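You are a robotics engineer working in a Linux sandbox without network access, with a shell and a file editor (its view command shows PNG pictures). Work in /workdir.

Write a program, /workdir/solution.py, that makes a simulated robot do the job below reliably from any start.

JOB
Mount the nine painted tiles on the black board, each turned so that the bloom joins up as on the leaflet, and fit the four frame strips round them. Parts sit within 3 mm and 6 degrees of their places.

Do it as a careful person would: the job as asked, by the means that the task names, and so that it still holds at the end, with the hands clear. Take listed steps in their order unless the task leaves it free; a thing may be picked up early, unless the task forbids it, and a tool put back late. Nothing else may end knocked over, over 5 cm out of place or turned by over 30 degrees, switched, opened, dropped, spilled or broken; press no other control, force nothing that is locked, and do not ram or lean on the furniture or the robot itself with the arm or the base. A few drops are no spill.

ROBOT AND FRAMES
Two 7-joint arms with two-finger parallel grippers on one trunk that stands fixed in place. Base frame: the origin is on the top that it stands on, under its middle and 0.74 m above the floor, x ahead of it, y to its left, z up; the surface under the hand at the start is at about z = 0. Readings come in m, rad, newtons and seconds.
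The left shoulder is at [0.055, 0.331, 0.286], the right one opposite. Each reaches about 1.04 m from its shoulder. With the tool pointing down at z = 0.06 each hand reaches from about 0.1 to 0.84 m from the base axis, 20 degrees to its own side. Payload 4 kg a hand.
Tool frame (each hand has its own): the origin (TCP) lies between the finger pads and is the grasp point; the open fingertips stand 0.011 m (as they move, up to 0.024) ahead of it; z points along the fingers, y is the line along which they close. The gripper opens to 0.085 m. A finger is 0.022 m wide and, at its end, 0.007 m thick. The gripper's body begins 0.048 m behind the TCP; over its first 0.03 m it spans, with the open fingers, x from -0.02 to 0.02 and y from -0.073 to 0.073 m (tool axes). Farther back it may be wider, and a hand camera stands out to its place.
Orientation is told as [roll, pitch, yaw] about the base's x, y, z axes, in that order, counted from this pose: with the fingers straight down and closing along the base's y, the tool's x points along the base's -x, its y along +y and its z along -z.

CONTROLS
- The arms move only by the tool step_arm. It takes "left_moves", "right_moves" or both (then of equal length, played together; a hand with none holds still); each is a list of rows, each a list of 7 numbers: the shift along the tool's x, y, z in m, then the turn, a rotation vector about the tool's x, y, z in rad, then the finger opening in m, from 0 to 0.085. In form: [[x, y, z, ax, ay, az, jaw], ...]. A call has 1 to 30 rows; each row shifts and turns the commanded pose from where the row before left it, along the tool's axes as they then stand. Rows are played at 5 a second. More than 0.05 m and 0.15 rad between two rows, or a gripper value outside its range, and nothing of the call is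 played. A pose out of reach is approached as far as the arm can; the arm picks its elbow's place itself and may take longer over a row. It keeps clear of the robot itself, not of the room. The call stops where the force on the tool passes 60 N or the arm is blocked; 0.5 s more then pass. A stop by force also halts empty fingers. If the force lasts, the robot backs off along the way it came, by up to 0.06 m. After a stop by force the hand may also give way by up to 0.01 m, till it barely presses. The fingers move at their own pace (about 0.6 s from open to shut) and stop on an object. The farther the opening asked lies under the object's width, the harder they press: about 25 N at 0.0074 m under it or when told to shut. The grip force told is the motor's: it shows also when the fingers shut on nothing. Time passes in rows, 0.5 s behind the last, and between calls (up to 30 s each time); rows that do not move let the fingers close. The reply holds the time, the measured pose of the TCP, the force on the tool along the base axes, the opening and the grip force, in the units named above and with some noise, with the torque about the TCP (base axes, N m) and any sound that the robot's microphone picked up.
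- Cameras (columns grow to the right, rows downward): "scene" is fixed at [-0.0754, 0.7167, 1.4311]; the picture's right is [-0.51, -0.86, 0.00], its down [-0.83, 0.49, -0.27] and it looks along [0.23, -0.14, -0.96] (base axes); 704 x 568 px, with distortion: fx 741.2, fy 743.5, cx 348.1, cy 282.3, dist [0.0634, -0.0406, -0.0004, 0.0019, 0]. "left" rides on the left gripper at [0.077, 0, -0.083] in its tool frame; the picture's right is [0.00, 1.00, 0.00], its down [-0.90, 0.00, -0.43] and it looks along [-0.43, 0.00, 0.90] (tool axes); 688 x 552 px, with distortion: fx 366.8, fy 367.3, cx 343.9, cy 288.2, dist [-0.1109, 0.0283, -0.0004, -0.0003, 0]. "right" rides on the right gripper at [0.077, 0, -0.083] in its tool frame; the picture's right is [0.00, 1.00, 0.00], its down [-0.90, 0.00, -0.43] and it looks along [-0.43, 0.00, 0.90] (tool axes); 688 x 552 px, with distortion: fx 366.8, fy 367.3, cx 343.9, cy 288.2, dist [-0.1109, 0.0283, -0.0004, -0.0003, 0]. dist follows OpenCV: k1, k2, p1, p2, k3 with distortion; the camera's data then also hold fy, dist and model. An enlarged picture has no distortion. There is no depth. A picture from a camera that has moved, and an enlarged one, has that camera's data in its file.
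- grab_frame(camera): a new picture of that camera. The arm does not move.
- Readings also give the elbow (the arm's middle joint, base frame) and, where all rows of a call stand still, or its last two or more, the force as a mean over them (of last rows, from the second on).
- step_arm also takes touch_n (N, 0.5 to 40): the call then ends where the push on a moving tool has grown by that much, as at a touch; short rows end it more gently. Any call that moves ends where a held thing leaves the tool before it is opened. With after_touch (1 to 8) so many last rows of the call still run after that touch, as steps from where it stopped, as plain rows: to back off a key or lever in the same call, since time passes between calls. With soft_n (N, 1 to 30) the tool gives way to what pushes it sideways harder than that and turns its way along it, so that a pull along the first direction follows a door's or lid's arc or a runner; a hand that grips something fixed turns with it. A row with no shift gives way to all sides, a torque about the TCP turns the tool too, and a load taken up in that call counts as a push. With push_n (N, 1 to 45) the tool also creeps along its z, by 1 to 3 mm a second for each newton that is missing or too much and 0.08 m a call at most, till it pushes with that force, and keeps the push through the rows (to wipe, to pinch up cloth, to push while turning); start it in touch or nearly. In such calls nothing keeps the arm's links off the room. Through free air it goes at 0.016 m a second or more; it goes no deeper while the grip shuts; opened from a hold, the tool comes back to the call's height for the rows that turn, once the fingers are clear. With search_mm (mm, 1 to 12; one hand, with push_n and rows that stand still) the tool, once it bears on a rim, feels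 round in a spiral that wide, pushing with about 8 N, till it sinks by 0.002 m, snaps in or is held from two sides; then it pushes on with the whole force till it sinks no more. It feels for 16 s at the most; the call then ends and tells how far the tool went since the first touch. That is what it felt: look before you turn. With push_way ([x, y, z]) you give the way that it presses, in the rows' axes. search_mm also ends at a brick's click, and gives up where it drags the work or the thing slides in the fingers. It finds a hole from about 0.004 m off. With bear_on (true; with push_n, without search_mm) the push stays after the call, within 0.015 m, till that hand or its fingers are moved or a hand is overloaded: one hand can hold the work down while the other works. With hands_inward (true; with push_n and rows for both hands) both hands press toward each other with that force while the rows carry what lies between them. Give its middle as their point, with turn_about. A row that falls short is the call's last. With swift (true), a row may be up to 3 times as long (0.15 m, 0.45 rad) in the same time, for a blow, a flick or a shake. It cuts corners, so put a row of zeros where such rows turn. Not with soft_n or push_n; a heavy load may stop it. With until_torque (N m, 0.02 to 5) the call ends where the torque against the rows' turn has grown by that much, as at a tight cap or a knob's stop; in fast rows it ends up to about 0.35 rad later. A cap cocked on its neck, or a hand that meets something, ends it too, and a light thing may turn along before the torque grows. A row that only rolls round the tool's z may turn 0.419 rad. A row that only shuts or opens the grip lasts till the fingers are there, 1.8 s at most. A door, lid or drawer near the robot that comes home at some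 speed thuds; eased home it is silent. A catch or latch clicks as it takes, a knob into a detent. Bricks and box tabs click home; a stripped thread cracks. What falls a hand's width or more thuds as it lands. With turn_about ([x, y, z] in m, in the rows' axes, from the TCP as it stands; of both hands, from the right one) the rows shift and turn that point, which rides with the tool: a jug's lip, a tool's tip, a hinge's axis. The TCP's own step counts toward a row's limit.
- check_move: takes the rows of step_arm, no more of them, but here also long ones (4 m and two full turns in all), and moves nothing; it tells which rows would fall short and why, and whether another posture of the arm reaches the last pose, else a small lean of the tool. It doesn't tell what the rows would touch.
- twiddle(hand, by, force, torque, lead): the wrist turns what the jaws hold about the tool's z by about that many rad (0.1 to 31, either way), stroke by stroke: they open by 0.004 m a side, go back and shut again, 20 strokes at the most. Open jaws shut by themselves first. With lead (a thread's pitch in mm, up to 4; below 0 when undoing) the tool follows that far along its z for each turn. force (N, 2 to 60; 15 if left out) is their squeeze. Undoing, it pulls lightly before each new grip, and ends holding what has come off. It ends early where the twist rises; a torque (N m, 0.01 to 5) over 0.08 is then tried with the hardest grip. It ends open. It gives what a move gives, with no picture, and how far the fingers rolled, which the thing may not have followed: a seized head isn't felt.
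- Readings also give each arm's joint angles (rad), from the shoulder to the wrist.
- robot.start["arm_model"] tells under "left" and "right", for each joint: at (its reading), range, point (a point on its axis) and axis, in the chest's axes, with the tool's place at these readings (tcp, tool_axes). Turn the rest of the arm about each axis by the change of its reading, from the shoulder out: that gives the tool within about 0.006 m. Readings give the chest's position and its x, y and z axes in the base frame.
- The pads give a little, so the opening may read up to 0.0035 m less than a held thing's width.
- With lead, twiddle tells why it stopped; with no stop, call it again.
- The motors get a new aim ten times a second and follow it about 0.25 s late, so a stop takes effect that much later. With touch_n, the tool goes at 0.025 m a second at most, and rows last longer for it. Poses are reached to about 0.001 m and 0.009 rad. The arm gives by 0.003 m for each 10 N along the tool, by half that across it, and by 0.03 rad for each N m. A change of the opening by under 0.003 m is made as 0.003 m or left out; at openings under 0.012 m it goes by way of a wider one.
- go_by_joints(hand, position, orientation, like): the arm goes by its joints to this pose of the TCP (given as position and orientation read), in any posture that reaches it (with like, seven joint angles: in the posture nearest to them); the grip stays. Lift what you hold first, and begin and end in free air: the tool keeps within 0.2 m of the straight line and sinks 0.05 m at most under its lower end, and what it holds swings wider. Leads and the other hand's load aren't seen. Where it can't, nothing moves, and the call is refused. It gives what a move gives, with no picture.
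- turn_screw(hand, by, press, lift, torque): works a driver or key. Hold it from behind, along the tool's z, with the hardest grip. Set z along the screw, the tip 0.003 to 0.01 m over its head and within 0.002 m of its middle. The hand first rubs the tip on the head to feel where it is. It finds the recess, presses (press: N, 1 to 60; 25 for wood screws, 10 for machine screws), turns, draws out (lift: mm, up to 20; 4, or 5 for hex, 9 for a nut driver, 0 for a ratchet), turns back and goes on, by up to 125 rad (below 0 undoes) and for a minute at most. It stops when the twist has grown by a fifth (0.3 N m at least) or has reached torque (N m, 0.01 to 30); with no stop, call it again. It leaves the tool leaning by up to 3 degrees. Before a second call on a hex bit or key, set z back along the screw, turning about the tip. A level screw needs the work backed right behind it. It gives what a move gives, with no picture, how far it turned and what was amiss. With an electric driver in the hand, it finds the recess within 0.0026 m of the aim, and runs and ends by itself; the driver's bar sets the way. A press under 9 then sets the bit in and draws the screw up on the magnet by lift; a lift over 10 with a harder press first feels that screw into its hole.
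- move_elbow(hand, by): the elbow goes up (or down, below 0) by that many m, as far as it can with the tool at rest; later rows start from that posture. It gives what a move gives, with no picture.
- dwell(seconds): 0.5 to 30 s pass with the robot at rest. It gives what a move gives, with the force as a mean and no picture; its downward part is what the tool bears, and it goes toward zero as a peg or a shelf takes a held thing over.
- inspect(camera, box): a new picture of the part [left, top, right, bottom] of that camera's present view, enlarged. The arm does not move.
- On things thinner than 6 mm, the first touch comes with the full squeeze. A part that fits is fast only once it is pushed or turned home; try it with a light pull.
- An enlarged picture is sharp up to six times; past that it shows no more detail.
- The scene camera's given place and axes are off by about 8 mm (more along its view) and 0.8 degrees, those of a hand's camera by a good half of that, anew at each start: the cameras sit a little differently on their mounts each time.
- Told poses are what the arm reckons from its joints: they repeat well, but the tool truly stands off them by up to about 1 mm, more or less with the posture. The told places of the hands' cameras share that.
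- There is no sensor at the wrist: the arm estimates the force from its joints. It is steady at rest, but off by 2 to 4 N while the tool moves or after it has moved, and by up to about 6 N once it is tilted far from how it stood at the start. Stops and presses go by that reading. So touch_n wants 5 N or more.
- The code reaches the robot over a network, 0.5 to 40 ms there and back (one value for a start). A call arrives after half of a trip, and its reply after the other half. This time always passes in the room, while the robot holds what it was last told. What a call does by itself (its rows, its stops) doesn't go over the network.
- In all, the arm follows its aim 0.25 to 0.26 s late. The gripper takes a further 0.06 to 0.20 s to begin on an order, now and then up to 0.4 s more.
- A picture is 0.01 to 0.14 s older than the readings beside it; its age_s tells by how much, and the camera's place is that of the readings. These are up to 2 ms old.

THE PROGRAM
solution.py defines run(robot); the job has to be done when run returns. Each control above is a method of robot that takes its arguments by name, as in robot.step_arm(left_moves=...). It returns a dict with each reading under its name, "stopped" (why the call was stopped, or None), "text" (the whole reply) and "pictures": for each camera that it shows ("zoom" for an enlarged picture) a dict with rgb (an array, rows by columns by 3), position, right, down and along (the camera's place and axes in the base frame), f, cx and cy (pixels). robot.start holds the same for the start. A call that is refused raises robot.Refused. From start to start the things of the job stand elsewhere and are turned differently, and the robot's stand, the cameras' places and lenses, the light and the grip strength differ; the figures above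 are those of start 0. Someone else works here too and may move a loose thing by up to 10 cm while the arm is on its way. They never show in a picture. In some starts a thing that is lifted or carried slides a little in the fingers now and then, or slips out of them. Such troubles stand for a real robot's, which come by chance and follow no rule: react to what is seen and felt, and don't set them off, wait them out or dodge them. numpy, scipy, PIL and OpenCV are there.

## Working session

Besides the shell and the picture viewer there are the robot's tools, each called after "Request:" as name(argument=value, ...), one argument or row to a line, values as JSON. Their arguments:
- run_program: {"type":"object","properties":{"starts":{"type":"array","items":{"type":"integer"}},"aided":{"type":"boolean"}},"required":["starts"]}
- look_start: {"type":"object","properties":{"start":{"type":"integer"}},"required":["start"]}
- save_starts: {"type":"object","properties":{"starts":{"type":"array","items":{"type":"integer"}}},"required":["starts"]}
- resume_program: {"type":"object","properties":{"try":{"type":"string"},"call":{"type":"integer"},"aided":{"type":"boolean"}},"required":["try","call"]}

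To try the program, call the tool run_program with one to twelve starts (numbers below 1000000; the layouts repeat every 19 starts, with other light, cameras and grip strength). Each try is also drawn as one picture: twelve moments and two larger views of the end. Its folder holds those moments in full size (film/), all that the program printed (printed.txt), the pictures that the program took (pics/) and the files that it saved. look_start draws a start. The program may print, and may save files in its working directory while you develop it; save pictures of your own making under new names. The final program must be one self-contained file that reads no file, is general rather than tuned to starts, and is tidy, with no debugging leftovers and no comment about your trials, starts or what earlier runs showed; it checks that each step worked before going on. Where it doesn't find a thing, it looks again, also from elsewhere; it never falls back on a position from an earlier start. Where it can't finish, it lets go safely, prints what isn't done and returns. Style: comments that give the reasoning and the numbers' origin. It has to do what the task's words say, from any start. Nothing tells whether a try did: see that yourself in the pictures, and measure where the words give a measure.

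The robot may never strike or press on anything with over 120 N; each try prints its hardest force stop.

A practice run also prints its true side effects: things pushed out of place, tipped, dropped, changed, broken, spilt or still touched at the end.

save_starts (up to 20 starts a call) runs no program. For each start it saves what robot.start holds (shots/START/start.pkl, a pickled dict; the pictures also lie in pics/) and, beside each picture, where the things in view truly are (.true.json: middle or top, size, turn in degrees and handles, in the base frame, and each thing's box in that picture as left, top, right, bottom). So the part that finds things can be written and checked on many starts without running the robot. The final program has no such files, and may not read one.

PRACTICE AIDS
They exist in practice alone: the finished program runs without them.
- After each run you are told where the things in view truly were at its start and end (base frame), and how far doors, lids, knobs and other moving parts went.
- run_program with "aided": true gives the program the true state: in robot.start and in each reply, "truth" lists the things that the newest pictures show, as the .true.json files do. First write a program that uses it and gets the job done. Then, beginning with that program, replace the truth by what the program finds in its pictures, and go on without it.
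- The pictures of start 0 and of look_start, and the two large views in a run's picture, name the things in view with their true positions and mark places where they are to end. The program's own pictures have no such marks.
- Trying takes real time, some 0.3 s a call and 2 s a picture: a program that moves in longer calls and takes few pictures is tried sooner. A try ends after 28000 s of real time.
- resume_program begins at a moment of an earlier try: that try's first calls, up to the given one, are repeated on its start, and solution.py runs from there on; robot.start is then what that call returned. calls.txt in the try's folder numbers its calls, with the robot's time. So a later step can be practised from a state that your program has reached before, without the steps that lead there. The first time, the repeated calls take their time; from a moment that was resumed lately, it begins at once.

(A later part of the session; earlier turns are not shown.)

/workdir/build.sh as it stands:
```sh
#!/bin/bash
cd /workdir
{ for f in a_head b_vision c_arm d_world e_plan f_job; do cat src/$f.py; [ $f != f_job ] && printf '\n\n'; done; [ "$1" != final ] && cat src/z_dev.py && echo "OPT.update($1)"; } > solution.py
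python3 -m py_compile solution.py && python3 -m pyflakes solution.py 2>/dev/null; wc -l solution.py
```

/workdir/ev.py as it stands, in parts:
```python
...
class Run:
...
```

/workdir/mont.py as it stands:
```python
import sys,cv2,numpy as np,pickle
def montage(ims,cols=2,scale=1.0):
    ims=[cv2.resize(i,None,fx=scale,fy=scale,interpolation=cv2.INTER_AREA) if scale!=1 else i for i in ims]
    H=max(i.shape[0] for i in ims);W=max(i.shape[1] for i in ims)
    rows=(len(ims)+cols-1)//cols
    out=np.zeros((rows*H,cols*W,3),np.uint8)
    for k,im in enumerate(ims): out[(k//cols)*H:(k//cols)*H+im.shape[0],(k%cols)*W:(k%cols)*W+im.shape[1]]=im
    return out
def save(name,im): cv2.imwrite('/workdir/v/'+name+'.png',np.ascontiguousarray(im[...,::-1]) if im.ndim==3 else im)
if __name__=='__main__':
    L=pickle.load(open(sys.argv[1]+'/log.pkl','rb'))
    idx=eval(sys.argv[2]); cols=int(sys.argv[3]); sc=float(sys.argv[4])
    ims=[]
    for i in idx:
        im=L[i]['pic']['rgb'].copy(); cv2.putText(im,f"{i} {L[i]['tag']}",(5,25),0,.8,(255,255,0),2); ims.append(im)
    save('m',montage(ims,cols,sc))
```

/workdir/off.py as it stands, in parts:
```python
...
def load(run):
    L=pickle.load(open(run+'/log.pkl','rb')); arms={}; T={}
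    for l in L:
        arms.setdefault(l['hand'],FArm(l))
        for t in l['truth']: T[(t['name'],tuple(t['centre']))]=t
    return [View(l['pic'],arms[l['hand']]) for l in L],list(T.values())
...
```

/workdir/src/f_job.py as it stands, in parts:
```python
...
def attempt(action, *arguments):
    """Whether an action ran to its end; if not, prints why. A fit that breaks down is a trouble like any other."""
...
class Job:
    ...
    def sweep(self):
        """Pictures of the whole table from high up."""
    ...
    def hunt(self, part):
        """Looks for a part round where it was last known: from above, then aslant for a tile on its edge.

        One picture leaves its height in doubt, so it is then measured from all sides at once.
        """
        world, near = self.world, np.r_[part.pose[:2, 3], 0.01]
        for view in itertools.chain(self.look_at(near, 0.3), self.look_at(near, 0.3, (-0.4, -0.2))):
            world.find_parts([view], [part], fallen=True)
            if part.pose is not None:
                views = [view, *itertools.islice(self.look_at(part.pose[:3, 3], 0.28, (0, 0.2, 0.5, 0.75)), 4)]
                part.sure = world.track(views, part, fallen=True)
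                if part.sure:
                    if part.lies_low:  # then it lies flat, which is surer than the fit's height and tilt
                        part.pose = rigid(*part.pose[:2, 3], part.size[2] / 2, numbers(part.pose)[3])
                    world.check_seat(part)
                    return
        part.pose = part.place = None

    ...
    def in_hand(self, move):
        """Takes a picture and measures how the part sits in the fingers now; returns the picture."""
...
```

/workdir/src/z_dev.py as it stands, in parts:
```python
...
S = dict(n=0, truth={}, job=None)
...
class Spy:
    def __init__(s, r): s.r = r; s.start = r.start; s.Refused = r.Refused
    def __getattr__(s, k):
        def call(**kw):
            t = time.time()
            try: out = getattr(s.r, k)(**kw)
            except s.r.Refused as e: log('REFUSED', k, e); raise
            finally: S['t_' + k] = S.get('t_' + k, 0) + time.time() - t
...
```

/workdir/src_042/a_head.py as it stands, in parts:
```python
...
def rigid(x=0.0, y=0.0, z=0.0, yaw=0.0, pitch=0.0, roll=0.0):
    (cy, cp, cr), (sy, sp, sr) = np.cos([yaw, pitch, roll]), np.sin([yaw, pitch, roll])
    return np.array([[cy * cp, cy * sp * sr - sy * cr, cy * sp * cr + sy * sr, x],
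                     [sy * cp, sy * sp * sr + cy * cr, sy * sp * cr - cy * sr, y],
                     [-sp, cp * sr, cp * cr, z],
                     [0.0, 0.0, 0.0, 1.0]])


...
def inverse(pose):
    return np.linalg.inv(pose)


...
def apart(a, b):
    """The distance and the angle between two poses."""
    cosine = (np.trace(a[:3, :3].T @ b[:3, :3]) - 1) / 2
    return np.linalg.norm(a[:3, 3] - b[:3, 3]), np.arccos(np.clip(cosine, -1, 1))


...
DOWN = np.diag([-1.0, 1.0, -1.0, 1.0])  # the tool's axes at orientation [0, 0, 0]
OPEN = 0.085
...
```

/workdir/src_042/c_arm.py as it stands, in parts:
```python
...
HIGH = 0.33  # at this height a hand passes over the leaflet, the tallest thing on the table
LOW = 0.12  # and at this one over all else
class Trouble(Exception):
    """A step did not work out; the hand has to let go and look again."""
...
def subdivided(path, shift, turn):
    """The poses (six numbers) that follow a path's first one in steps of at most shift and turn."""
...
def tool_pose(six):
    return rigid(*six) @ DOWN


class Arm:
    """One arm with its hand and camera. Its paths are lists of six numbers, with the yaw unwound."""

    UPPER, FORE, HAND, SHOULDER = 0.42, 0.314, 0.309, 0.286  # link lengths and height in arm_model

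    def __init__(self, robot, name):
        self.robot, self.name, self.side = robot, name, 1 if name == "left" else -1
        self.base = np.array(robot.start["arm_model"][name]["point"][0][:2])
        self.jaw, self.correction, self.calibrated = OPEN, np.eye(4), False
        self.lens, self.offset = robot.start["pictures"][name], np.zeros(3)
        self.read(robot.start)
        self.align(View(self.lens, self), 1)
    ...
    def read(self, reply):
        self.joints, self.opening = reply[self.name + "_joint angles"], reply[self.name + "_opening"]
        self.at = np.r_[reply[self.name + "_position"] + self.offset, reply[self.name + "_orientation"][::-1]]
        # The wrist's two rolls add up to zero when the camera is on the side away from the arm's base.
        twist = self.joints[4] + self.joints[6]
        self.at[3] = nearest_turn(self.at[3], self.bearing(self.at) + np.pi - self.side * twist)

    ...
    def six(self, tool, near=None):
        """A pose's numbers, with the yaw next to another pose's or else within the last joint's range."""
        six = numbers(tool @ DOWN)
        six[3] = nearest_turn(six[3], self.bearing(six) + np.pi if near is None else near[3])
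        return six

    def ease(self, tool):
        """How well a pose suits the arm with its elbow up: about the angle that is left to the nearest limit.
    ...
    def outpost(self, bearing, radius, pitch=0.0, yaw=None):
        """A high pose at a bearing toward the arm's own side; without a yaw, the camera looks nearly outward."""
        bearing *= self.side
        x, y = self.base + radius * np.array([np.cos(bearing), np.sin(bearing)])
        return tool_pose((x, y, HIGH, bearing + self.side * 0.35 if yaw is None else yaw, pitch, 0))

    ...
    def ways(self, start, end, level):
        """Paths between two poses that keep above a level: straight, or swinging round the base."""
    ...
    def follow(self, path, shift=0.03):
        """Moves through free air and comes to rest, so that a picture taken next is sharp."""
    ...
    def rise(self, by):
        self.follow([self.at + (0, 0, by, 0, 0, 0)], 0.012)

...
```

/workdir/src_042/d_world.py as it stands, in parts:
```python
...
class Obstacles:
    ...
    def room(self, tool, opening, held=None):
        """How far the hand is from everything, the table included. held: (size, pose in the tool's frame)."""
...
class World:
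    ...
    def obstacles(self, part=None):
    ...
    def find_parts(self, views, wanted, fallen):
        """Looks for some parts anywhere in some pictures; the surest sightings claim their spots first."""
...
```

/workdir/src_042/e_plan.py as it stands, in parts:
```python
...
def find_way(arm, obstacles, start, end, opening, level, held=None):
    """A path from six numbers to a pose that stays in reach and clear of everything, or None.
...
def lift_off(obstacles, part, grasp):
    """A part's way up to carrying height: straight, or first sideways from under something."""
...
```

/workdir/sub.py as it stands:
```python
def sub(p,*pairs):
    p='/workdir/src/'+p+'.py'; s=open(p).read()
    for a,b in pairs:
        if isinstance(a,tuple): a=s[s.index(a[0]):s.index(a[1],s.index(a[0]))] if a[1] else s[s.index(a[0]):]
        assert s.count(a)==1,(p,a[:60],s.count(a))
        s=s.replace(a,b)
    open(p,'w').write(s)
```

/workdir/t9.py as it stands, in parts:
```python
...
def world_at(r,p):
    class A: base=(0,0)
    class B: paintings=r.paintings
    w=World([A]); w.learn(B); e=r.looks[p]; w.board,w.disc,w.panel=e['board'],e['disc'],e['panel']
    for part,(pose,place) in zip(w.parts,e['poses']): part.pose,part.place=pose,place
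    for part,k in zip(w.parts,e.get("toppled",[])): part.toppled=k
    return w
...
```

```bash
cd /workdir; sed -n 1,25p t9.py; grep -A22 "PLAN white True" runs/048_start100010/dev.txt | cut -c1-150 | grep "PLAN\|TROUBLE\|inhand"; grep "PLAN white" runs/048_start100010/dev.txt | cut -c1-150
```

```text
from ev import *
import re
def world_at(r,p):
    class A: base=(0,0)
    class B: paintings=r.paintings
    w=World([A]); w.learn(B); e=r.looks[p]; w.board,w.disc,w.panel=e['board'],e['disc'],e['panel']
    for part,(pose,place) in zip(w.parts,e['poses']): part.pose,part.place=pose,place
    for part,k in zip(w.parts,e.get("toppled",[])): part.toppled=k
    return w
if __name__=="__main__":
  for key in sys.argv[1:]:
    r=Run(key); held=None; print(key)
    for line in open(r.dir+'/dev.txt'):
        m=re.match(r'\[\d+ p(\d+) \d+s\]\s+(inhand|board \w+) \(([^)]*)\) true\(([^)]*)\)(.*)',line)
        if not m: continue
        p=int(m[1]); est=np.array([float(x) for x in m[3].replace('|','').split()])
        if m[2]=='inhand': held=(p,rigid(*est[:3]/1e3,*np.radians(est[3:]))); continue
        w=world_at(r,p); v=r.view(p); tag='empty'
        if held and held[0]==p:
            part=min(w.loose(),key=lambda q:9 if q.pose is None else apart(q.pose,r.looks[p-1]['poses'][w.parts.index(q)][0])[0]*-1+ (5 if q.is_tile!=(r.looks[p]['opening']>0.03) else 0)+ abs(q.pose[2,3]-0.06)); part.pose=held[1]; tag='tile' if part.is_tile else 'strip'
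        if tag!='strip' and 'all' not in os.environ and w.parts[8].place is None: continue
        pose,seen,fits=fit_pose(v,w.board_outlines(),w.board,(0.003,0.003,0,0.02,0,0),NARROW,w.covers())
        print(p,r.looks[p]['arm'][0],tag,'old',est[[0,1,3]],'new',np.round(numbers(pose)[[0,1,3]]*(1e3,1e3,57.296),1),'true',m[4],m[5].strip(),fits.tolist())
[202 p48 280s] PLAN white True None
[203 p48 282s] PLAN red True right (0.0 0.0 19.8 | 90.0 -0.0 0.0) 0.070 0 (381.3 -33.1 23.4 | -99.8 -0.0 0.0) lift [0. 0.]
[213 p50 288s]   inhand (284.0 257.6 58.2 | 79.9 0.3 -0.5) true(284 258 58 | 80 t0) g (0.0 -0.4 18.6 | 90.0 -0.3 -0.0) m0.97
[215 p51 292s]   inhand (382.7 -33.2 57.5 | -99.8 -0.5 0.0) true(382 -32 57 | -100 t1) g (0.1 -0.5 18.7 | 89.9 -0.1 -0.0) m0.97
[222 p52 297s]   inhand (381.3 -32.8 24.4 | -99.7 0.3 -0.0) true(381 -32 24 | -100 t0) g (0.1 -0.5 18.8 | 89.8 -0.1 -0.0) m0.97
[232 p53 303s] PLAN blue True left (0.0 0.0 19.8 | 90.0 -0.0 0.0) 0.070 0 (338.3 108.5 23.4 | -99.8 -0.0 0.0) lift [0. 0.]
[242 p55 310s]   inhand (369.2 483.6 57.4 | -13.1 -0.1 0.9) true(369 483 57 | -13 t0) g (0.3 0.4 19.4 | 90.0 0.9 -0.2) m0.97
[247 p56 314s]   inhand (336.2 108.8 57.5 | -100.1 -0.3 0.5) true(335 109 57 | -100 t1) g (0.3 0.6 19.4 | 90.1 1.3 -0.1) m0.97
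[254 p57 319s]   inhand (338.8 109.8 24.5 | -100.2 0.1 -0.2) true(338 110 24 | -100 t1) g (0.4 0.7 19.3 | 90.2 1.0 0.1) m0.97
[316 p68 368s] PLAN white True None
[322 p68 391s] PLAN white False left (-0.0 -22.0 19.9 | -90.0 28.6 0.0) 0.070 None (169.6 242.6 10.0 | 119.4 -0.0 0.0) lift [0. 0.]
[337 p70 404s]   inhand (83.2 425.6 57.1 | 141.0 0.3 1.4) true(84 425 57 | 141 t0) g (-0.6 -21.6 20.2 | -89.8 27.1 0.1) m0.91
[337 p70 404s] TROUBLE in carry_out there is no clear way for the tile for row 2, column 2
[340 p71 406s]   inhand (83.5 425.8 57.1 | 140.9 0.1 -0.4) true(84 425 57 | 141 t2) g (-0.6 -21.6 20.1 | -89.7 27.2 0.1) m0.91
[363 p75 431s] PLAN white True None
[366 p75 453s] PLAN white False left (16.3 0.0 16.2 | 0.0 51.6 0.0) 0.064 None (341.5 440.6 10.0 | 141.0 -0.0 0.0) lift [0. 0.]
[379 p77 460s]   inhand (82.8 425.4 56.8 | 141.1 0.7 -0.2) true(84 425 57 | 141 t0) g (15.6 -0.5 16.4 | -0.1 50.8 0.2) m0.94
[381 p78 463s]   inhand (341.5 439.7 56.7 | 141.0 0.5 -0.0) true(342 439 56 | 141 t1) g (15.5 -0.4 16.5 | -0.1 50.5 0.2) m0.95
[391 p79 469s] PLAN white True left (0.0 0.0 19.8 | 0.0 -0.0 0.0) 0.070 0 (392.9 32.2 23.4 | -99.9 -0.0 0.0) lift [0. 0.]
[401 p81 474s]   inhand (340.6 440.3 57.2 | 140.7 -0.3 -0.2) true(341 439 57 | 141 t0) g (-0.3 -0.4 19.8 | -0.1 0.1 0.1) m0.87
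[403 p82 478s]   inhand (391.2 33.2 57.6 | -100.4 0.5 -0.4) true(391 34 57 | -100 t0) g (-0.1 -0.5 19.4 | 0.1 -0.3 0.3) m0.94
[410 p83 481s]   inhand (391.7 33.3 29.2 | -100.0 -0.0 0.1) true(391 34 29 | -100 t0) g (-0.1 -0.5 19.5 | 0.1 -0.3 0.4) m0.93
[415 p84 485s] PLAN strip1 True left (0.0 0.0 24.5 | 0.0 -0.0 0.0) 0.036 3 (372.8 -77.9 24.4 | 170.0 -0.0 0.0) lift [0. 0.]
[426 p86 493s]   inhand (240.9 -239.7 59.7 | 5.2 0.1 -0.0) true(240 -240 58 | 5 t0) g (0.6 -0.6 23.1 | -0.0 -0.4 0.0) [66, 32]/[66, 32]
[428 p87 497s]   inhand (364.6 -122.0 67.4 | 170.2 0.1 -0.0) true(365 -122 67 | 170 t0) g (0.1 -0.5 23.7 | -0.0 -0.1 0.1) [65, 26]/[67, 32]
[435 p88 502s]   inhand (372.8 -77.9 29.2 | 170.1 0.4 -0.1) true(373 -78 29 | 170 t0) g (0.1 -0.4 23.3 | 0.0 -0.4 0.1) [67, 30]/[67, 32]
[440 p89 507s] PLAN strip2 True left (0.0 0.0 24.5 | 0.0 -0.0 0.0) 0.036 2 (281.3 53.1 24.4 | 80.0 -0.0 0.0) lift [0. 0.]
[202 p48 280s] PLAN white True None
[316 p68 368s] PLAN white True None
[322 p68 391s] PLAN white False left (-0.0 -22.0 19.9 | -90.0 28.6 0.0) 0.070 None (169.6 242.6 10.0 | 119.4 -0.0 0.0) lift [0. 0.]
[363 p75 431s] PLAN white True None
[366 p75 453s] PLAN white False left (16.3 0.0 16.2 | 0.0 51.6 0.0) 0.064 None (341.5 440.6 10.0 | 141.0 -0.0 0.0) lift [0. 0.]
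[391 p79 469s] PLAN white True left (0.0 0.0 19.8 | 0.0 -0.0 0.0) 0.070 0 (392.9 32.2 23.4 | -99.9 -0.0 0.0) lift [0. 0.]
```

```bash
cd /workdir; cat > t56.py <<'EOF'
from t9 import *
r=Run('048_start100010'); w=world_at(r,70); e=r.looks[70]
arm=Arm.__new__(Arm); arm.side=1; arm.base=np.array(pickle.load(open('shots/412/start.pkl','rb'))['arm_model']['left']['point'][0][:2]); print(arm.base)
w.posts=[(*arm.base,.055),(arm.base[0],-arm.base[1],.055),(0,0,.06)]
part=w.parts[4]; ob=w.obstacles(part)
R=np.radians
for name,g in (('planned',rigid(0,-.022,.0199,R(-90),R(28.6))@DOWN),('measured',rigid(-.0006,-.0216,.0202,R(-89.8),R(27.1),R(.1))@DOWN)):
    end=rigid(.1696,.2426,.057,R(119.4))@g; start=e['at']; held=(part.size,inverse(g))
    print(name,'ease',arm.ease(tool_pose(start)),arm.ease(end),'room',ob.room(tool_pose(start),.052,held),ob.room(end,.052,held))
    level=end[2,3]
    for z in (level,level+.03,.2):
        for path in arm.ways(start,arm.six(end),z):
            tools=[tool_pose(s) for s in subdivided(path,.02,.15)]
            print('   z%.2f ease %.3f room %.4f'%(z,min(map(arm.ease,tools)),min(ob.room(t,.052,held) for t in tools)))
EOF
python3 t56.py
```

```text
[0.06 0.33]
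planned ease 0.05620821896696393 0.04025723251866742 room 0.009094571266401074 0.017
   z0.08 ease -0.691 room -0.0950
   z0.08 ease -0.766 room -0.0950
   z0.08 ease -0.418 room 0.0091
   z0.08 ease -0.594 room 0.0091
   z0.08 ease -0.205 room -0.0006
   z0.11 ease -0.593 room -0.0978
   z0.11 ease -0.647 room -0.0821
   z0.11 ease -0.283 room 0.0095
   z0.11 ease -0.412 room 0.0095
   z0.11 ease -0.106 room 0.0095
   z0.20 ease -0.600 room -0.0800
   z0.20 ease -0.800 room -0.0466
   z0.20 ease -0.009 room 0.0090
   z0.20 ease -0.173 room 0.0090
   z0.20 ease 0.010 room 0.0090
measured ease 0.05620821896696393 0.020373164637669916 room 0.009094571266401074 0.017
   z0.08 ease -0.694 room -0.0968
   z0.08 ease -0.758 room -0.0919
   z0.08 ease -0.385 room 0.0091
   z0.08 ease -0.555 room 0.0091
   z0.08 ease -0.174 room 0.0001
   z0.11 ease -0.592 room -0.0967
   z0.11 ease -0.639 room -0.0782
   z0.11 ease -0.250 room 0.0094
   z0.11 ease -0.374 room 0.0094
   z0.11 ease -0.076 room 0.0094
   z0.20 ease -0.627 room -0.0781
   z0.20 ease -0.827 room -0.0447
   z0.20 ease -0.012 room 0.0090
   z0.20 ease -0.168 room 0.0090
   z0.20 ease -0.012 room 0.0090
```

```bash
cd /workdir; python3 - <<'EOF'
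from sub import sub
sub('e_plan',('def find_way(arm, obstacles, start, end, opening, level, held=None):','def find_way(arm, obstacles, start, end, opening, level, held=None, slack=0.0):'),
('''    ease = min(0, *(arm.ease(tool) - 0.02 for tool in (tool_pose(start), end)))
''','''    ease = min(0, *(arm.ease(tool) - 0.02 for tool in (tool_pose(start), end))) - slack
'''),
('def carry_way(arm, obstacles, part, grasp, start, end):','def carry_way(arm, obstacles, part, grasp, start, end, slack=0.0):'),
('part.width, level, (part.size, inverse(grasp)))','part.width, level, (part.size, inverse(grasp)), slack)'))
sub('f_job',('''        arm, obstacles = move.arm, self.world.obstacles(move.part)
        path = carry_way(arm, obstacles, move.part, move.grasp, arm.at, move.goal @ move.hover)
        if not path:
            raise Trouble(f"there is no clear way for {move.part.name}")
        arm.follow(path)
        return self.in_hand(move)
''','''        arm, obstacles = move.arm, self.world.obstacles(move.part)
        for slack in (0, 0.05):  # the grasp may be some degrees off the planned one, and so nearer to a limit
            if path := carry_way(arm, obstacles, move.part, move.grasp, arm.at, move.goal @ move.hover, slack):
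                arm.follow(path)
                return self.in_hand(move)
        raise Trouble(f"there is no clear way for {move.part.name}")
'''))
EOF
./build.sh; grep -n "fell short\|fall short" runs/042_start100016/calls.txt | head -3; head -c 600 runs/042_start100016/calls.txt; grep -l "fell short" runs/0[34]*/dev.txt | head -20
```

```text
1955 solution.py
1 0.1 s check_move
2 6.2 s step_arm
3 6.2 s check_move
4 12.8 s step_arm
5 15.9 s step_arm
6 15.9 s check_move
7 18.0 s step_arm
8 18.0 s grab_frame
9 18.1 s check_move
10 20.0 s step_arm
11 20.0 s grab_frame
12 20.0 s check_move
13 23.0 s step_arm
14 23.7 s step_arm
15 24.4 s step_arm
16 25.1 s step_arm
17 25.1 s grab_frame
18 25.1 s check_move
19 27.1 s step_arm
20 27.1 s grab_frame
21 27.1 s check_move
22 30.0 s step_arm
23 30.1 s grab_frame
24 30.1 s check_move
25 32.0 s step_arm
26 32.0 s grab_frame
27 32.1 s check_move
28 38.2 s step_arm
29 38.2 s check_move
30 40.8 s step_arm
31 40.8 s 
```

```bash
cd /workdir; awk '{d=$2-p; p=$2; printf "%s:%s%.1f ", $1, substr($4,1,1), d}' runs/042_start100016/calls.txt | cut -d' ' -f90-260 | fold -w 200
```

```text
90:g0.0 91:i0.1 92:c25.7 93:s6.6 94:s2.7 95:g0.0 96:s1.6 97:s0.9 98:s0.9 99:s0.9 100:s1.6 101:s1.3 102:s1.3 103:s2.4 104:c0.0 105:s1.8 106:g0.0 107:c0.8 108:s1.7 109:g0.0 110:c0.2 111:s4.3 112:g0.0 11
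3:c0.2 114:s6.8 115:s4.1 116:g0.0 117:c0.2 118:s6.6 119:s5.5 120:c1.1 121:s7.2 122:s2.2 123:s1.5 124:g0.0 125:c1.1 126:s7.3 127:s2.7 128:s0.7 129:s0.7 130:s0.7 131:c0.0 132:s6.3 133:g0.1 134:s3.7 135:
s0.7 136:s0.8 137:s0.7 138:c0.5 139:s3.2 140:g0.0 141:s1.6 142:s0.9 143:s0.9 144:s1.0 145:s1.5 146:s1.1 147:s2.1 148:g0.0 149:s4.9 150:g0.1 151:s1.1 152:s1.1 153:s0.9 154:s0.9 155:s0.9 156:s1.2 157:g0
.0 158:s1.6 159:s1.9 160:s1.3 161:g0.0 162:c0.8 163:s2.7 164:g0.0 165:s1.7 166:s0.9 167:s0.9 168:s1.0 169:s1.5 170:s1.3 171:s2.1 172:g0.0 173:s6.7 174:s0.9 175:g0.1 176:s1.1 177:s1.1 178:s0.9 179:s1.0
 180:s0.9 181:s1.1 182:g0.0 183:s1.2 184:s1.9 185:s1.2 186:g0.0 187:c0.8 188:s3.3 189:s0.7 190:g0.0 191:s1.7 192:s0.9 193:s0.9 194:s0.9 195:s1.5 196:s1.4 197:s2.1 198:g0.0 199:s4.5 200:s0.7 201:s0.7 2
02:s0.7 203:g0.1 204:s1.1 205:s1.1 206:s0.9 207:s0.9 208:s0.9 209:s1.2 210:g0.0 211:s1.2 212:s1.9 213:s1.3 214:g0.0 215:c2.8 216:s6.6 217:s3.9 218:g0.0 219:s1.6 220:s0.9 221:s0.9 222:s0.9 223:s1.5 224
:s1.3 225:s2.2 226:g0.0 227:s7.0 228:s6.4 229:g0.0 230:s1.1 231:s1.1 232:s0.9 233:s0.9 234:s1.0 235:s0.9 236:g0.0 237:s1.2 238:s1.9 239:s1.3 240:g0.0 241:c0.4 242:s4.2 243:s0.7 244:s0.7 245:s0.7 246:g
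0.0 247:s1.6 248:s0.9 249:s1.0 250:s0.9 251:s1.5 252:s1.3 253:s2.1 254:g0.0 255:s4.8 256:g0.0 257:s1.0 258:s1.1 259:s0.9 260:s1.0
```

```bash
cd /workdir; cat > solution.py <<'EOF'
def run(robot):
    s = robot.start
    print({k: s[k] for k in s if k.startswith('left')}, s['text'][:400])
EOF
python3 - <<'EOF'
import json,glob,os,numpy as np
for f in sorted(glob.glob('/workdir/runs/042_start100016/pics/*left.json'),key=lambda f:int(os.path.basename(f).split('_')[0]))[12:24]:
    d=json.load(open(f)); print(os.path.basename(f),np.round(d['position'],2),np.round(d['along'],2))
EOF
```

```text
075_left.json [0.44 0.49 0.3 ] [-0.29 -0.32 -0.9 ]
079_left.json [0.38 0.42 0.32] [ 0.06 -0.13 -0.99]
082_left.json [0.39 0.42 0.32] [ 0.14 -0.02 -0.99]
107_left.json [0.41 0.36 0.3 ] [ 0.71  0.04 -0.7 ]
114_left.json [0.14 0.48 0.2 ] [-0.12  0.15 -0.98]
126_left.json [0.07 0.57 0.31] [ 0.04 -0.04 -1.  ]
129_left.json [0.05 0.52 0.3 ] [-0.16  0.19 -0.97]
133_left.json [-0.06  0.47  0.27] [ 0.24  0.18 -0.95]
138_left.json [0.02 0.53 0.3 ] [ 0.17  0.17 -0.97]
158_left.json [0.56 0.9  0.18] [-0.04 -0.43 -0.9 ]
166_left.json [0.45 0.76 0.18] [-0.35 -0.25 -0.9 ]
175_left.json [0.45 0.76 0.16] [-0.35 -0.25 -0.9 ]
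```

Request:
resume_program(
  try="runs/042_start100016",
  call=130,
  aided=true,
)

```text
start 100016: the program ran to its end; ended at 229 s after 0 calls; force stops 0; side effects: none; picture: runs/049_start100016/film.png
truly, at the start (base frame, m): black mounting board middle [0.39, 0.431, 0.018], turned -91.0 degrees; blue bloom tile middle [0.26, 0.903, 0.01], turned 149.0 degrees; purple bloom tile middle [0.292, 0.802, 0.01], turned -45.0 degrees; pink bloom tile middle [0.104, 0.656, 0.01], turned 49.0 degrees; teal bloom tile middle [0.381, 0.615, 0.01], turned 56.0 degrees; white bloom tile middle [0.095, 0.77, 0.01], turned 28.0 degrees; red bloom tile middle [0.19, 0.411, 0.01], turned 38.0 degrees; green bloom tile middle [0.107, 0.52, 0.01], turned 130.0 degrees; yellow bloom tile middle [0.552, 0.828, 0.01], turned -95.0 degrees; orange bloom tile middle [0.384, 0.718, 0.01], turned 35.0 degrees; oak frame strip middle [0.392, 0.265, 0.011], turned 3.0 degrees; oak frame strip middle [0.368, 0.214, 0.011], turned -175.0 degrees; oak frame strip middle [0.38, 0.154, 0.011], turned -4.0 degrees; oak frame strip middle [0.289, 0.072, 0.011], turned -6.0 degrees; leaflet middle [0.661, 0.476, 0.133], turned -88.0 degrees; painted clock face middle [0.358, -0.085, 0.048], turned -90.0 degrees
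truly, at the end (base frame, m): black mounting board middle [0.39, 0.431, 0.018], turned -91.0 degrees; blue bloom tile middle [0.26, 0.903, 0.01], turned 149.0 degrees; purple bloom tile middle [0.292, 0.802, 0.01], turned -45.0 degrees; pink bloom tile middle [0.104, 0.656, 0.01], turned 49.0 degrees; teal bloom tile middle [0.381, 0.615, 0.01], turned 56.0 degrees; white bloom tile middle [0.095, 0.77, 0.01], turned 28.0 degrees; red bloom tile middle [0.19, 0.411, 0.01], turned 38.0 degrees; green bloom tile middle [0.035, 0.546, 0.01], turned 133.0 degrees; yellow bloom tile middle [0.552, 0.828, 0.01], turned -95.0 degrees; orange bloom tile middle [0.384, 0.718, 0.01], turned 35.0 degrees; oak frame strip middle [0.392, 0.265, 0.011], turned 3.0 degrees; oak frame strip middle [0.368, 0.214, 0.011], turned -175.0 degrees; oak frame strip middle [0.38, 0.154, 0.011], turned -4.0 degrees; pin holder middle [0.403, -0.533, 0.013], turned -90.0 degrees; clock movement middle [0.268, -0.475, 0.025], turned -84.0 degrees
{'left_position': [0.3154, 0.6894, 0.3297], 'left_orientation': [0.0, 0.002, 1.299], 'left_contact_force': [1.1, -0.6, -1.1], 'left_mean force': [0.94, -0.79, -1.3], 'left_torque': [0.2, 0.04, -0.08], 'left_opening': 0.0851, 'left_grip_force': 0.2, 'left_joint angles': [-0.604, 0.33, 0.508, 1.419, -0.161, 1.435, 2.953], 'left_elbow': [0.1709, 0.414, 0.683]} time_s: 229.4
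left_position: [0.3154, 0.6894, 0.3297]
left_orientation: [0.0, 0.002, 1.299]
left_contact_force: [1.1, -0.6, -1.1]
left_mean force: [0.94, -0.79, -1.3]
left_torque: [0.2, 0.04, -0.08]
left_opening: 0.0851
left_grip_force: 0.2
left_joint angles: [-0.604, 0.33, 0.508, 1.419, -0.161, 1.435, 2.953]
left_elbow: [0.1709, 0.414, 0.683]
right_position: [0.3147, -0.6881, 0.327]
right_orienta
```

```bash
cd /workdir; awk '{d=$2-p; p=$2; printf "%s:%s%.1f ", $1, substr($4,1,1), d}' runs/042_start100016/calls.txt | cut -d' ' -f260-600 | fold -w 220; python3 - <<'EOF'
import json,glob,os,numpy as np
for f in sorted(glob.glob('/workdir/runs/042_start100016/pics/*.json'),key=lambda f:int(os.path.basename(f).split('_')[0]))[31:44]:
    d=json.load(open(f)); print(os.path.basename(f),np.round(d['position'],2),np.round(d['along'],2))
EOF
```

```text
260:s1.0 261:s0.9 262:s1.1 263:g0.0 264:s1.2 265:s1.9 266:s1.3 267:g0.0 268:c0.5 269:s2.8 270:g0.0 271:s1.5 272:s0.9 273:s1.0 274:s0.9 275:s1.5 276:s1.3 277:s2.1 278:g0.0 279:s4.0 280:s0.7 281:s0.7 282:s0.7 283:g0.0 284:
s1.0 285:s1.2 286:s0.9 287:s0.9 288:s0.9 289:s0.9 290:g0.0 291:s1.2 292:s1.9 293:s1.4 294:g0.0 295:c0.4 296:s5.0 297:g0.0 298:s1.5 299:s1.0 300:s0.9 301:s0.9 302:s1.5 303:s1.3 304:s2.1 305:g0.0 306:s5.7 307:g0.0 308:s1.1
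 309:s1.1 310:s0.9 311:s0.9 312:s0.9 313:s0.9 314:g0.0 315:s1.2 316:s1.9 317:s1.3 318:g0.1 319:c0.4 320:s5.5 321:g0.0 322:s1.5 323:s1.0 324:s0.9 325:s0.9 326:s1.5 327:s1.7 328:s2.1 329:g0.1 330:s6.6 331:s1.3 332:g0.0 333
:s1.1 334:s1.1 335:s0.9 336:s0.9 337:s0.9 338:s1.2 339:g0.0 340:s1.2 341:s1.9 342:s1.1 343:g0.0 344:c0.2 345:s4.5 346:c0.0 347:s2.5 348:g0.0 349:c0.1 350:s1.9 351:g0.0 352:c0.1 353:s2.9 354:s0.7 355:s0.7 356:s0.8 357:g0.
0 358:c0.0 359:s2.0 360:g0.0 361:c0.1 362:s2.9 363:g0.0 364:c0.0 365:s2.0 366:g0.0 367:c0.1 368:s6.5 369:s0.8 370:s0.7 371:s0.7 372:s0.7 373:c0.0 374:s2.1 375:g0.1 376:c0.0 377:s1.9 378:g0.1 379:c0.1 380:s2.9 381:g0.0 38
2:c0.0 383:s2.0 384:g0.0 385:c0.1 386:s3.1 387:g0.0 388:c0.1 389:s1.9 390:g0.0 391:c0.1 392:s3.1 393:g0.0 394:c0.1 395:s1.9 396:g0.0 397:c30.0 398:s6.5 399:s6.6 400:s4.1 401:s0.7 402:s0.7 403:s0.7 404:g0.0 405:c3.1 406:s
6.5 407:s0.8 408:g0.0 409:c0.5 410:s6.5 411:s0.7 412:s0.7 413:s0.7 414:s0.7 415:g0.0 416:c1.6 417:s1.5 418:g0.0 419:c0.1 420:s3.5 421:g0.0 422:c0.1 423:s5.9 424:g0.0 425:c0.1 426:s3.9 427:g0.0 428:c6.5 429:s1.9 430:g0.0 
431:c1.0 432:s1.5 433:g0.1 434:c0.0 435:s3.6 436:g0.0 437:c0.1 438:s6.3 439:g0.0 440:c0.1 441:s3.9 442:g0.0 443:c6.5 444:s2.0 445:g0.0 446:c0.9 447:s1.3 448:g0.0 449:c0.1 450:s3.5 451:g0.0 452:c0.1 453:s5.9 454:g0.0 455:
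c0.1 456:s3.9 457:g0.0 458:c6.7 459:s1.5 460:g0.0 461:c1.0 462:s1.5 463:g0.0 464:c0.1 465:s3.5 466:g0.0 467:c0.1 468:s6.3 469:g0.0 470:c0.1 471:s3.9 472:g0.0 473:c7.3 474:s4.6 475:s0.7 476:s0.7 477:s0.8 478:g0.0 479:s1.5
 480:s0.9 481:s1.0 482:s0.9 483:s1.5 484:s1.1 485:s2.1 486:g0.0 487:s5.3 488:s0.7 489:s0.7 490:s0.7 491:g0.0 492:s1.1 493:s1.1 494:s1.0 495:s0.9 496:s0.9 497:s0.9 498:g0.0 499:s1.2 500:s1.9 501:s1.3 502:g0.0 503:c0.9 504
:s6.9 505:s2.7 506:g0.1 507:s1.5 508:s0.9 509:s0.9 510:s1.0 511:s1.5 512:s1.1 513:s2.1 514:g0.0 515:s6.3 516:g0.0 517:s1.6 518:s0.9 519:s1.0 520:s0.9 521:s0.9 522:s1.3 523:g0.0 524:s1.2 525:s1.9 526:s1.5 527:g0.1 528:c0.
9 529:s6.1 530:g0.0 531:s1.6 532:s0.9 533:s0.9 534:s0.9 535:s1.5 536:s1.3 537:s2.1 538:g0.0 539:s7.0 540:s4.3 541:g0.0 542:s1.4 543:s0.9 544:s0.9 545:s0.9 546:s1.0 547:s1.5 548:g0.0 549:s1.1 550:s2.0 551:s1.5 552:g0.0 55
3:c0.7 554:s3.5 555:g0.0 556:s1.6 557:s0.9 558:s0.9 559:s0.9 560:s1.5 561:s1.3 562:s2.1 563:g0.1 564:s3.5 565:g0.0 566:s1.7 567:s0.9 568:s0.9 569:s0.9 570:s0.9 571:s1.3 572:g0.0 573:s1.2 574:s1.9 575:s1.5 576:g0.0 577:c0
.8 578:s3.7 579:g0.0 580:s1.6 581:s0.9 582:s0.9 583:s0.9 584:s1.5 585:s1.4 586:s2.1 587:g0.0 588:s3.9 589:g0.0 590:s1.4 591:s0.9 592:s0.9 593:s0.9 594:s0.9 595:s1.3 596:g0.1 597:s1.1 598:s2.0 599:s1.5 600:g0.0
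138_left.json [0.02 0.53 0.3 ] [ 0.17  0.17 -0.97]
148_right.json [0.41 0.37 0.33] [-0.02  0.05 -1.  ]
158_left.json [0.56 0.9  0.18] [-0.04 -0.43 -0.9 ]
166_left.json [0.45 0.76 0.18] [-0.35 -0.25 -0.9 ]
175_left.json [0.45 0.76 0.16] [-0.35 -0.25 -0.9 ]
177_left.json [0.45 0.29 0.16] [ 0.01  0.42 -0.91]
184_left.json [0.45 0.29 0.13] [ 0.01  0.42 -0.91]
189_left.json [0.45 0.29 0.2 ] [ 0.02  0.41 -0.91]
192_left.json [0.44 0.57 0.18] [-0.36  0.24 -0.9 ]
201_left.json [0.44 0.57 0.16] [-0.35  0.24 -0.9 ]
204_left.json [0.31 0.5  0.16] [ 0.42 -0.01 -0.91]
211_left.json [0.31 0.5  0.13] [ 0.42 -0.01 -0.91]
216_left.json [0.31 0.5  0.2 ] [ 0.42 -0.01 -0.91]
```

```bash
cd /workdir; ./build.sh; sed -n 98,135p runs/042_start100016/calls.txt | tr '\n' ';'; ls runs/042_start100016/pics | grep png | sort -n | sed -n 28,40p | tr '\n' ' '
```

```text
1955 solution.py
98 164.5 s step_arm;99 165.4 s step_arm;100 167.0 s step_arm;101 168.3 s step_arm;102 169.6 s step_arm;103 172.0 s step_arm;104 172.0 s check_move;105 173.8 s step_arm;106 173.8 s grab_frame;107 174.6 s check_move;108 176.3 s step_arm;109 176.3 s grab_frame;110 176.5 s check_move;111 180.8 s step_arm;112 180.8 s grab_frame;113 181.0 s check_move;114 187.8 s step_arm;115 191.9 s step_arm;116 191.9 s grab_frame;117 192.1 s check_move;118 198.7 s step_arm;119 204.2 s step_arm;120 205.3 s check_move;121 212.5 s step_arm;122 214.7 s step_arm;123 216.2 s step_arm;124 216.2 s grab_frame;125 217.3 s check_move;126 224.6 s step_arm;127 227.3 s step_arm;128 228.0 s step_arm;129 228.7 s step_arm;130 229.4 s step_arm;131 229.4 s check_move;132 235.7 s step_arm;133 235.8 s grab_frame;134 239.5 s step_arm;135 240.2 s step_arm;114_left.png 126_left.png 129_left.png 133_left.png 138_left.png 148_right.png 158_left.png 166_left.png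 175_left.png 177_left.png 184_left.png 189_left.png 192_left.png 
```

Request:
resume_program(
  try="runs/042_start100016",
  call=130,
  aided=true,
)

```text
start 100016: the program ran to its end; ended at 229 s after 0 calls; force stops 0; side effects: none; picture: runs/050_start100016/film.png
truly, at the start (base frame, m): black mounting board middle [0.39, 0.431, 0.018], turned -91.0 degrees; blue bloom tile middle [0.26, 0.903, 0.01], turned 149.0 degrees; purple bloom tile middle [0.292, 0.802, 0.01], turned -45.0 degrees; pink bloom tile middle [0.104, 0.656, 0.01], turned 49.0 degrees; teal bloom tile middle [0.381, 0.615, 0.01], turned 56.0 degrees; white bloom tile middle [0.095, 0.77, 0.01], turned 28.0 degrees; red bloom tile middle [0.19, 0.411, 0.01], turned 38.0 degrees; green bloom tile middle [0.107, 0.52, 0.01], turned 130.0 degrees; yellow bloom tile middle [0.552, 0.828, 0.01], turned -95.0 degrees; orange bloom tile middle [0.384, 0.718, 0.01], turned 35.0 degrees; oak frame strip middle [0.392, 0.265, 0.011], turned 3.0 degrees; oak frame strip middle [0.368, 0.214, 0.011], turned -175.0 degrees; oak frame strip middle [0.38, 0.154, 0.011], turned -4.0 degrees; oak frame strip middle [0.289, 0.072, 0.011], turned -6.0 degrees; leaflet middle [0.661, 0.476, 0.133], turned -88.0 degrees; painted clock face middle [0.358, -0.085, 0.048], turned -90.0 degrees
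truly, at the end (base frame, m): black mounting board middle [0.39, 0.431, 0.018], turned -91.0 degrees; blue bloom tile middle [0.26, 0.903, 0.01], turned 149.0 degrees; purple bloom tile middle [0.292, 0.802, 0.01], turned -45.0 degrees; pink bloom tile middle [0.104, 0.656, 0.01], turned 49.0 degrees; teal bloom tile middle [0.381, 0.615, 0.01], turned 56.0 degrees; white bloom tile middle [0.095, 0.77, 0.01], turned 28.0 degrees; red bloom tile middle [0.19, 0.411, 0.01], turned 38.0 degrees; green bloom tile middle [0.035, 0.546, 0.01], turned 133.0 degrees; yellow bloom tile middle [0.552, 0.828, 0.01], turned -95.0 degrees; orange bloom tile middle [0.384, 0.718, 0.01], turned 35.0 degrees; oak frame strip middle [0.392, 0.265, 0.011], turned 3.0 degrees; oak frame strip middle [0.368, 0.214, 0.011], turned -175.0 degrees; oak frame strip middle [0.38, 0.154, 0.011], turned -4.0 degrees; pin holder middle [0.403, -0.533, 0.013], turned -90.0 degrees; clock movement middle [0.268, -0.475, 0.025], turned -84.0 degrees
n.py", line 1951, in run
    try: _run(Spy(robot))
         ~~~~^^^^^^^^^^^^
  File "solution.py", line 1795, in run
    job = Job(robot)
  File "solution.py", line 1948, in _i
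    def _i(s, robot): _init(s, robot); S['job'] = s
                      ~~~~~^^^^^^^^^^
  File "solution.py", line 1428, in __init__
    self.arms = [Arm(robot, "right"), Arm(robot, "left")]
                 ~~~^^^^^^^^^^^^^^^^
  File "solution.py", line 611, in __init__
    self.lens, self.offset = robot.start["pictures"][name], np.zeros(3)
                             ~~~~~~~~~~~~~~~~~~~~~~~^^^^^^
KeyError: 'right'
```

```bash
cd /workdir; python3 - <<'EOF'
s=open('/workdir/src/z_dev.py').read()
s=s.replace("""    def __init__(s, r): s.r = r; s.start = r.start; s.Refused = r.Refused
""","""    def __init__(s, r):
        s.r = r; s.start = dict(r.start); s.Refused = r.Refused
        if len(s.start.get('pictures') or {}) < 3:
            s.start['pictures'] = {h: r.grab_frame(camera=h)['pictures'][h] for h in ('left', 'right')}; S['p'] = 0
            s.start.setdefault('arm_model', {'left': {'point': [[.06, .33]]}, 'right': {'point': [[.06, -.33]]}})
""")
open('/workdir/src/z_dev.py','w').write(s)
EOF
./build.sh
```

```text
1959 solution.py
```

Request:
resume_program(
  try="runs/042_start100016",
  call=130,
  aided=true,
)

```text
start 100016: the program ran to its end; ended at 814 s after 436 calls; force stops 0; side effects: none; picture: runs/051_start100016/film.png
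truly, at the start (base frame, m): black mounting board middle [0.39, 0.431, 0.018], turned -91.0 degrees; blue bloom tile middle [0.26, 0.903, 0.01], turned 149.0 degrees; purple bloom tile middle [0.292, 0.802, 0.01], turned -45.0 degrees; pink bloom tile middle [0.104, 0.656, 0.01], turned 49.0 degrees; teal bloom tile middle [0.381, 0.615, 0.01], turned 56.0 degrees; white bloom tile middle [0.095, 0.77, 0.01], turned 28.0 degrees; red bloom tile middle [0.19, 0.411, 0.01], turned 38.0 degrees; green bloom tile middle [0.107, 0.52, 0.01], turned 130.0 degrees; yellow bloom tile middle [0.552, 0.828, 0.01], turned -95.0 degrees; orange bloom tile middle [0.384, 0.718, 0.01], turned 35.0 degrees; oak frame strip middle [0.392, 0.265, 0.011], turned 3.0 degrees; oak frame strip middle [0.368, 0.214, 0.011], turned -175.0 degrees; oak frame strip middle [0.38, 0.154, 0.011], turned -4.0 degrees; oak frame strip middle [0.289, 0.072, 0.011], turned -6.0 degrees; leaflet middle [0.661, 0.476, 0.133], turned -88.0 degrees; painted clock face middle [0.358, -0.085, 0.048], turned -90.0 degrees
truly, at the end (base frame, m): black mounting board middle [0.39, 0.431, 0.018], turned -91.0 degrees; blue bloom tile middle [0.326, 0.498, 0.023], turned -91.0 degrees; purple bloom tile middle [0.324, 0.433, 0.023], turned -91.0 degrees; pink bloom tile middle [0.322, 0.367, 0.023], turned -92.0 degrees; teal bloom tile middle [0.391, 0.497, 0.023], turned -91.0 degrees; white bloom tile middle [0.39, 0.432, 0.023], turned -91.0 degrees; red bloom tile middle [0.389, 0.365, 0.023], turned -90.0 degrees; green bloom tile middle [0.457, 0.497, 0.023], turned -91.0 degrees; yellow bloom tile middle [0.456, 0.431, 0.023], turned -91.0 degrees; orange bloom tile middle [0.455, 0.363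, 0.023], turned -91.0 degrees; oak frame strip middle [0.392, 0.544, 0.024], turned -1.0 degrees; oak frame strip middle [0.277, 0.433, 0.024], turned 89.0 degrees; oak frame strip middle [0.503, 0.429, 0.024], turned -91.0 degrees; oak frame strip middle [0.388, 0.318, 0.024], turned 179.0 degrees; pin holder middle [0.403, -0.533, 0.013], turned -90.0 degrees; clock movement middle [0.268, -0.475, 0.025], turned -84.0 degrees
```

```bash
cd /workdir; grep "green" runs/051_start100016/dev.txt | cut -c1-160; python3 - <<'EOF'
import json,glob,os,numpy as np,cv2
from mont import save
fs=sorted(glob.glob('/workdir/runs/042_start100016/pics/*.png'),key=lambda f:int(os.path.basename(f).split('_')[0]))
names=[os.path.basename(f) for f in fs]
sel=fs[27:34]+[f for f in fs if 455<int(os.path.basename(f).split('_')[0])<600][:21]
ims=[]
for f in sel:
    im=cv2.resize(cv2.imread(f)[...,::-1],(230,184)).copy(); cv2.putText(im,os.path.basename(f)[:-4],(3,14),0,.5,(255,0,0),2); ims.append(im)
while len(ims)%6: ims.append(ims[0]*0)
save('m',np.vstack([np.hstack(ims[i:i+6]) for i in range(0,len(ims),6)]))
EOF
```

```text
[99 p24 103s] found green 0 (35.4 544.8 10.0 | 133.1 -0.0 0.0) true(35 546 10 | 133 t0)
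[100 p24 110s] PLAN green True left (5.1 0.0 20.5 | 0.0 14.3 0.0) 0.070 0 (458.8 495.4 23.3 | -91.2 -0.0 0.0) lift [0. 0.]
[106 p25 115s]   track green True 0 (35.5 545.3 10.0 | 133.0 -0.0 0.0) true(35 546 10 | 133 t0) m0.98
[130 p29 131s]   track green True 0 (456.7 495.9 23.3 | -91.0 -0.0 0.0) true(457 497 23 | -91 t0) m0.98
[130 p29 131s]   SEAT green True ['(-0.3 -0.4 0.0 | 0.1 -0.0 0.0)']
[430 p90 344s]   track green True 0 (456.4 495.7 23.3 | -90.9 -0.0 0.0) true(457 497 23 | -91 t0) m0.96
[430 p90 344s]   SEAT green True ['(-0.5 -0.4 0.0 | 0.1 -0.0 0.0)']
```

View /workdir/v/m.png

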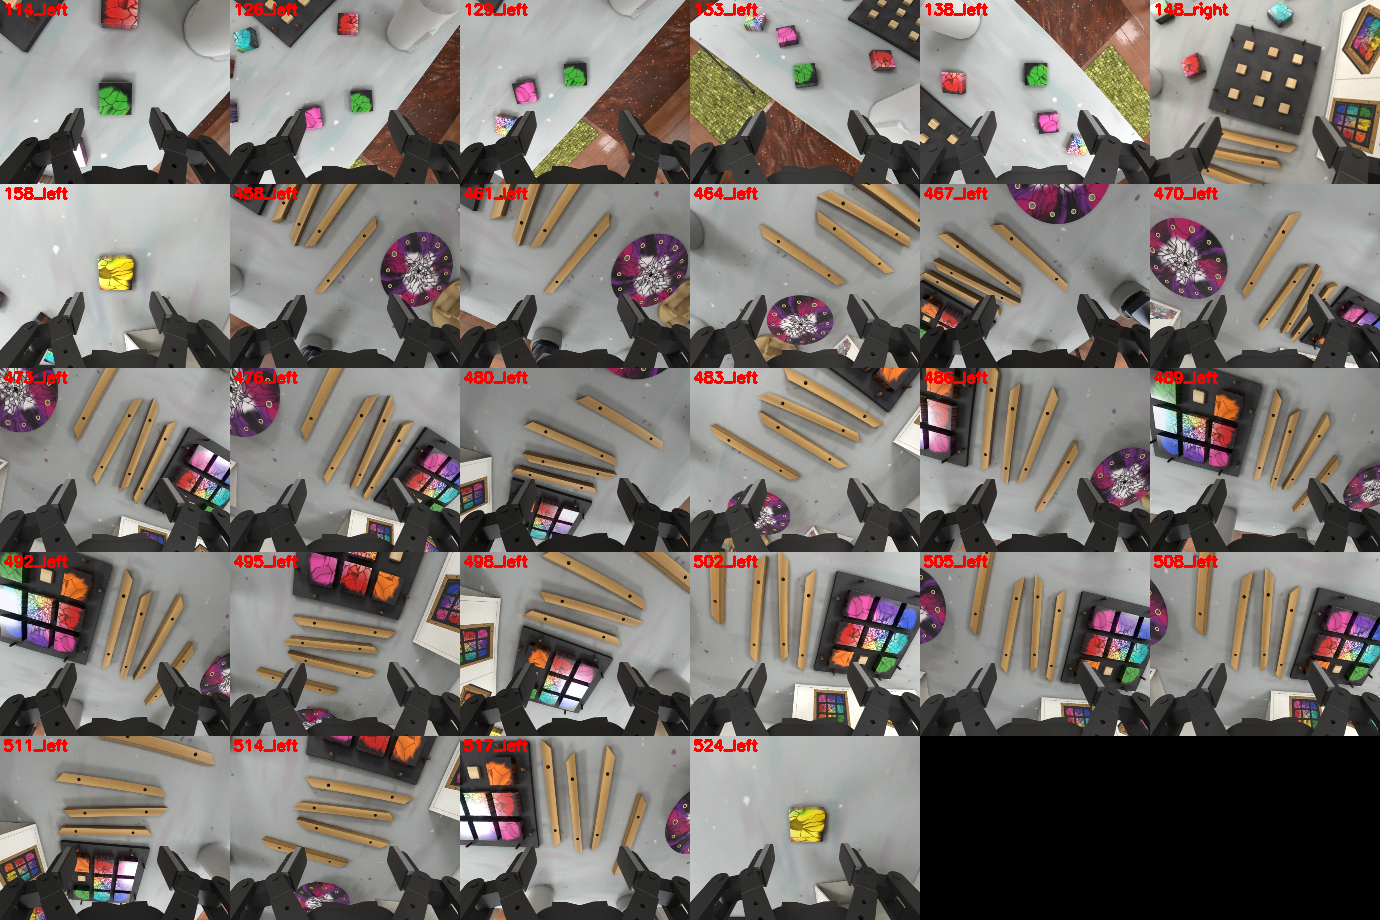

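```bash
cd /workdir; python3 - <<'EOF'
from sub import sub
sub('e_plan',(('def find_way(','def lift_off('),'''def find_way(arm, obstacles, start, end, opening, level, held=None, lenient=False):
    """A path from six numbers to a pose that stays in reach and clear of everything, or None.

    Where one of its ends is close to something or to a limit, the path may come as close. A hand
    never stands quite as planned, so a lenient search may use up a part of the margins if it has to.
    """
    ends = tool_pose(start), end
    ease = min(0, *(arm.ease(tool) - 0.02 for tool in ends))
    room = min(obstacles.room(tool, opening, held) for tool in ends) - 0.001
    limits = [(ease, min(room, 0.010))] + [(ease - 0.05, min(room, 0.008))] * lenient
    levels = sorted({level, level + 0.03, max(level, 0.2), max(level, HIGH)})
    near = apart(*ends)[0] < 0.03 and abs(arm.six(end, start)[3] - start[3]) < 0.3
    for (least_ease, least_room), z in itertools.product(limits, levels):
        for path in arm.ways(start, arm.six(end, start if near else None), z):
            tools = [tool_pose(six) for six in subdivided(path, 0.02, 0.15)]
            in_reach = min(map(arm.ease, tools)) >= least_ease
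            if in_reach and all(obstacles.room(tool, opening, held) >= least_room for tool in tools):
                return path[1:]
    return None


'''),
('def carry_way(arm, obstacles, part, grasp, start, end, slack=0.0):','def carry_way(arm, obstacles, part, grasp, start, end, lenient=False):'),
('(part.size, inverse(grasp)), slack)','(part.size, inverse(grasp)), lenient)'))
sub('f_job',(('        for slack in (0, 0.05):','    def has_entered'),'''        path = carry_way(arm, obstacles, move.part, move.grasp, arm.at, move.goal @ move.hover, lenient=True)
        if not path:
            raise Trouble(f"there is no clear way for {move.part.name}")
        arm.follow(path)
        return self.in_hand(move)

'''),
('path = find_way(arm, obstacles, arm.at, tool, OPEN, level)','path = find_way(arm, obstacles, arm.at, tool, OPEN, level, lenient=True)'),
('''            arm.rise(max(HIGH - arm.at[2], 0))
''','''            attempt(arm.rise, max(HIGH - arm.at[2], 0))
'''),
('''        for part in parts:
            part.searches += 1
        self.world.find_parts(self.sweep(), parts, fallen=True)
        for part in parts:
            if part.pose is not None:
''','''        self.world.find_parts(self.sweep(), parts, fallen=True)
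        for part in parts:
            part.searches += 1
            if part.pose is not None:
'''))
EOF
cat > t57.py <<'EOF'
from t9 import *
# can a hand leave every approach pose of a run?
import pickle
for key in sys.argv[1:]:
    r=Run(key); bad=[0,0]; n=0
    for p,e in r.looks.items():
        if p<29 or e['at'][2]>.13 or e['opening']<.056: continue
        w=world_at(r,p); arm=Arm.__new__(Arm); arm.side=1 if e['arm']=='left' else -1; arm.base=np.array([.06,.33*arm.side])
        w.posts=[(.06,.33,.055),(.06,-.33,.055),(0,0,.06)]; ob=w.obstacles(); n+=1
        for k in (0,1):
            if not find_way(arm,ob,e['at'],arm.outpost(.95,.44),OPEN,LOW,lenient=k): bad[k]+=1; print('  ',p,k,np.round(e['at'],2),'ease %.3f'%arm.ease(tool_pose(e['at'])),'room %.4f'%ob.room(tool_pose(e['at']),OPEN))
    print(key,n,bad)
EOF
python3 t57.py 048_start100016 051_start100016 048_start100010 048_start248 046_start422 046_start433 045_start420 037_start323 037_start327 037_start337
```

```text
048_start100016 22 [0, 0]
051_start100016 21 [0, 0]
048_start100010 25 [0, 0]
048_start248 23 [0, 0]
046_start422 24 [0, 0]
046_start433 24 [0, 0]
045_start420 25 [0, 0]
037_start323 25 [0, 0]
037_start327 34 [0, 0]
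037_start337 35 [0, 0]
```

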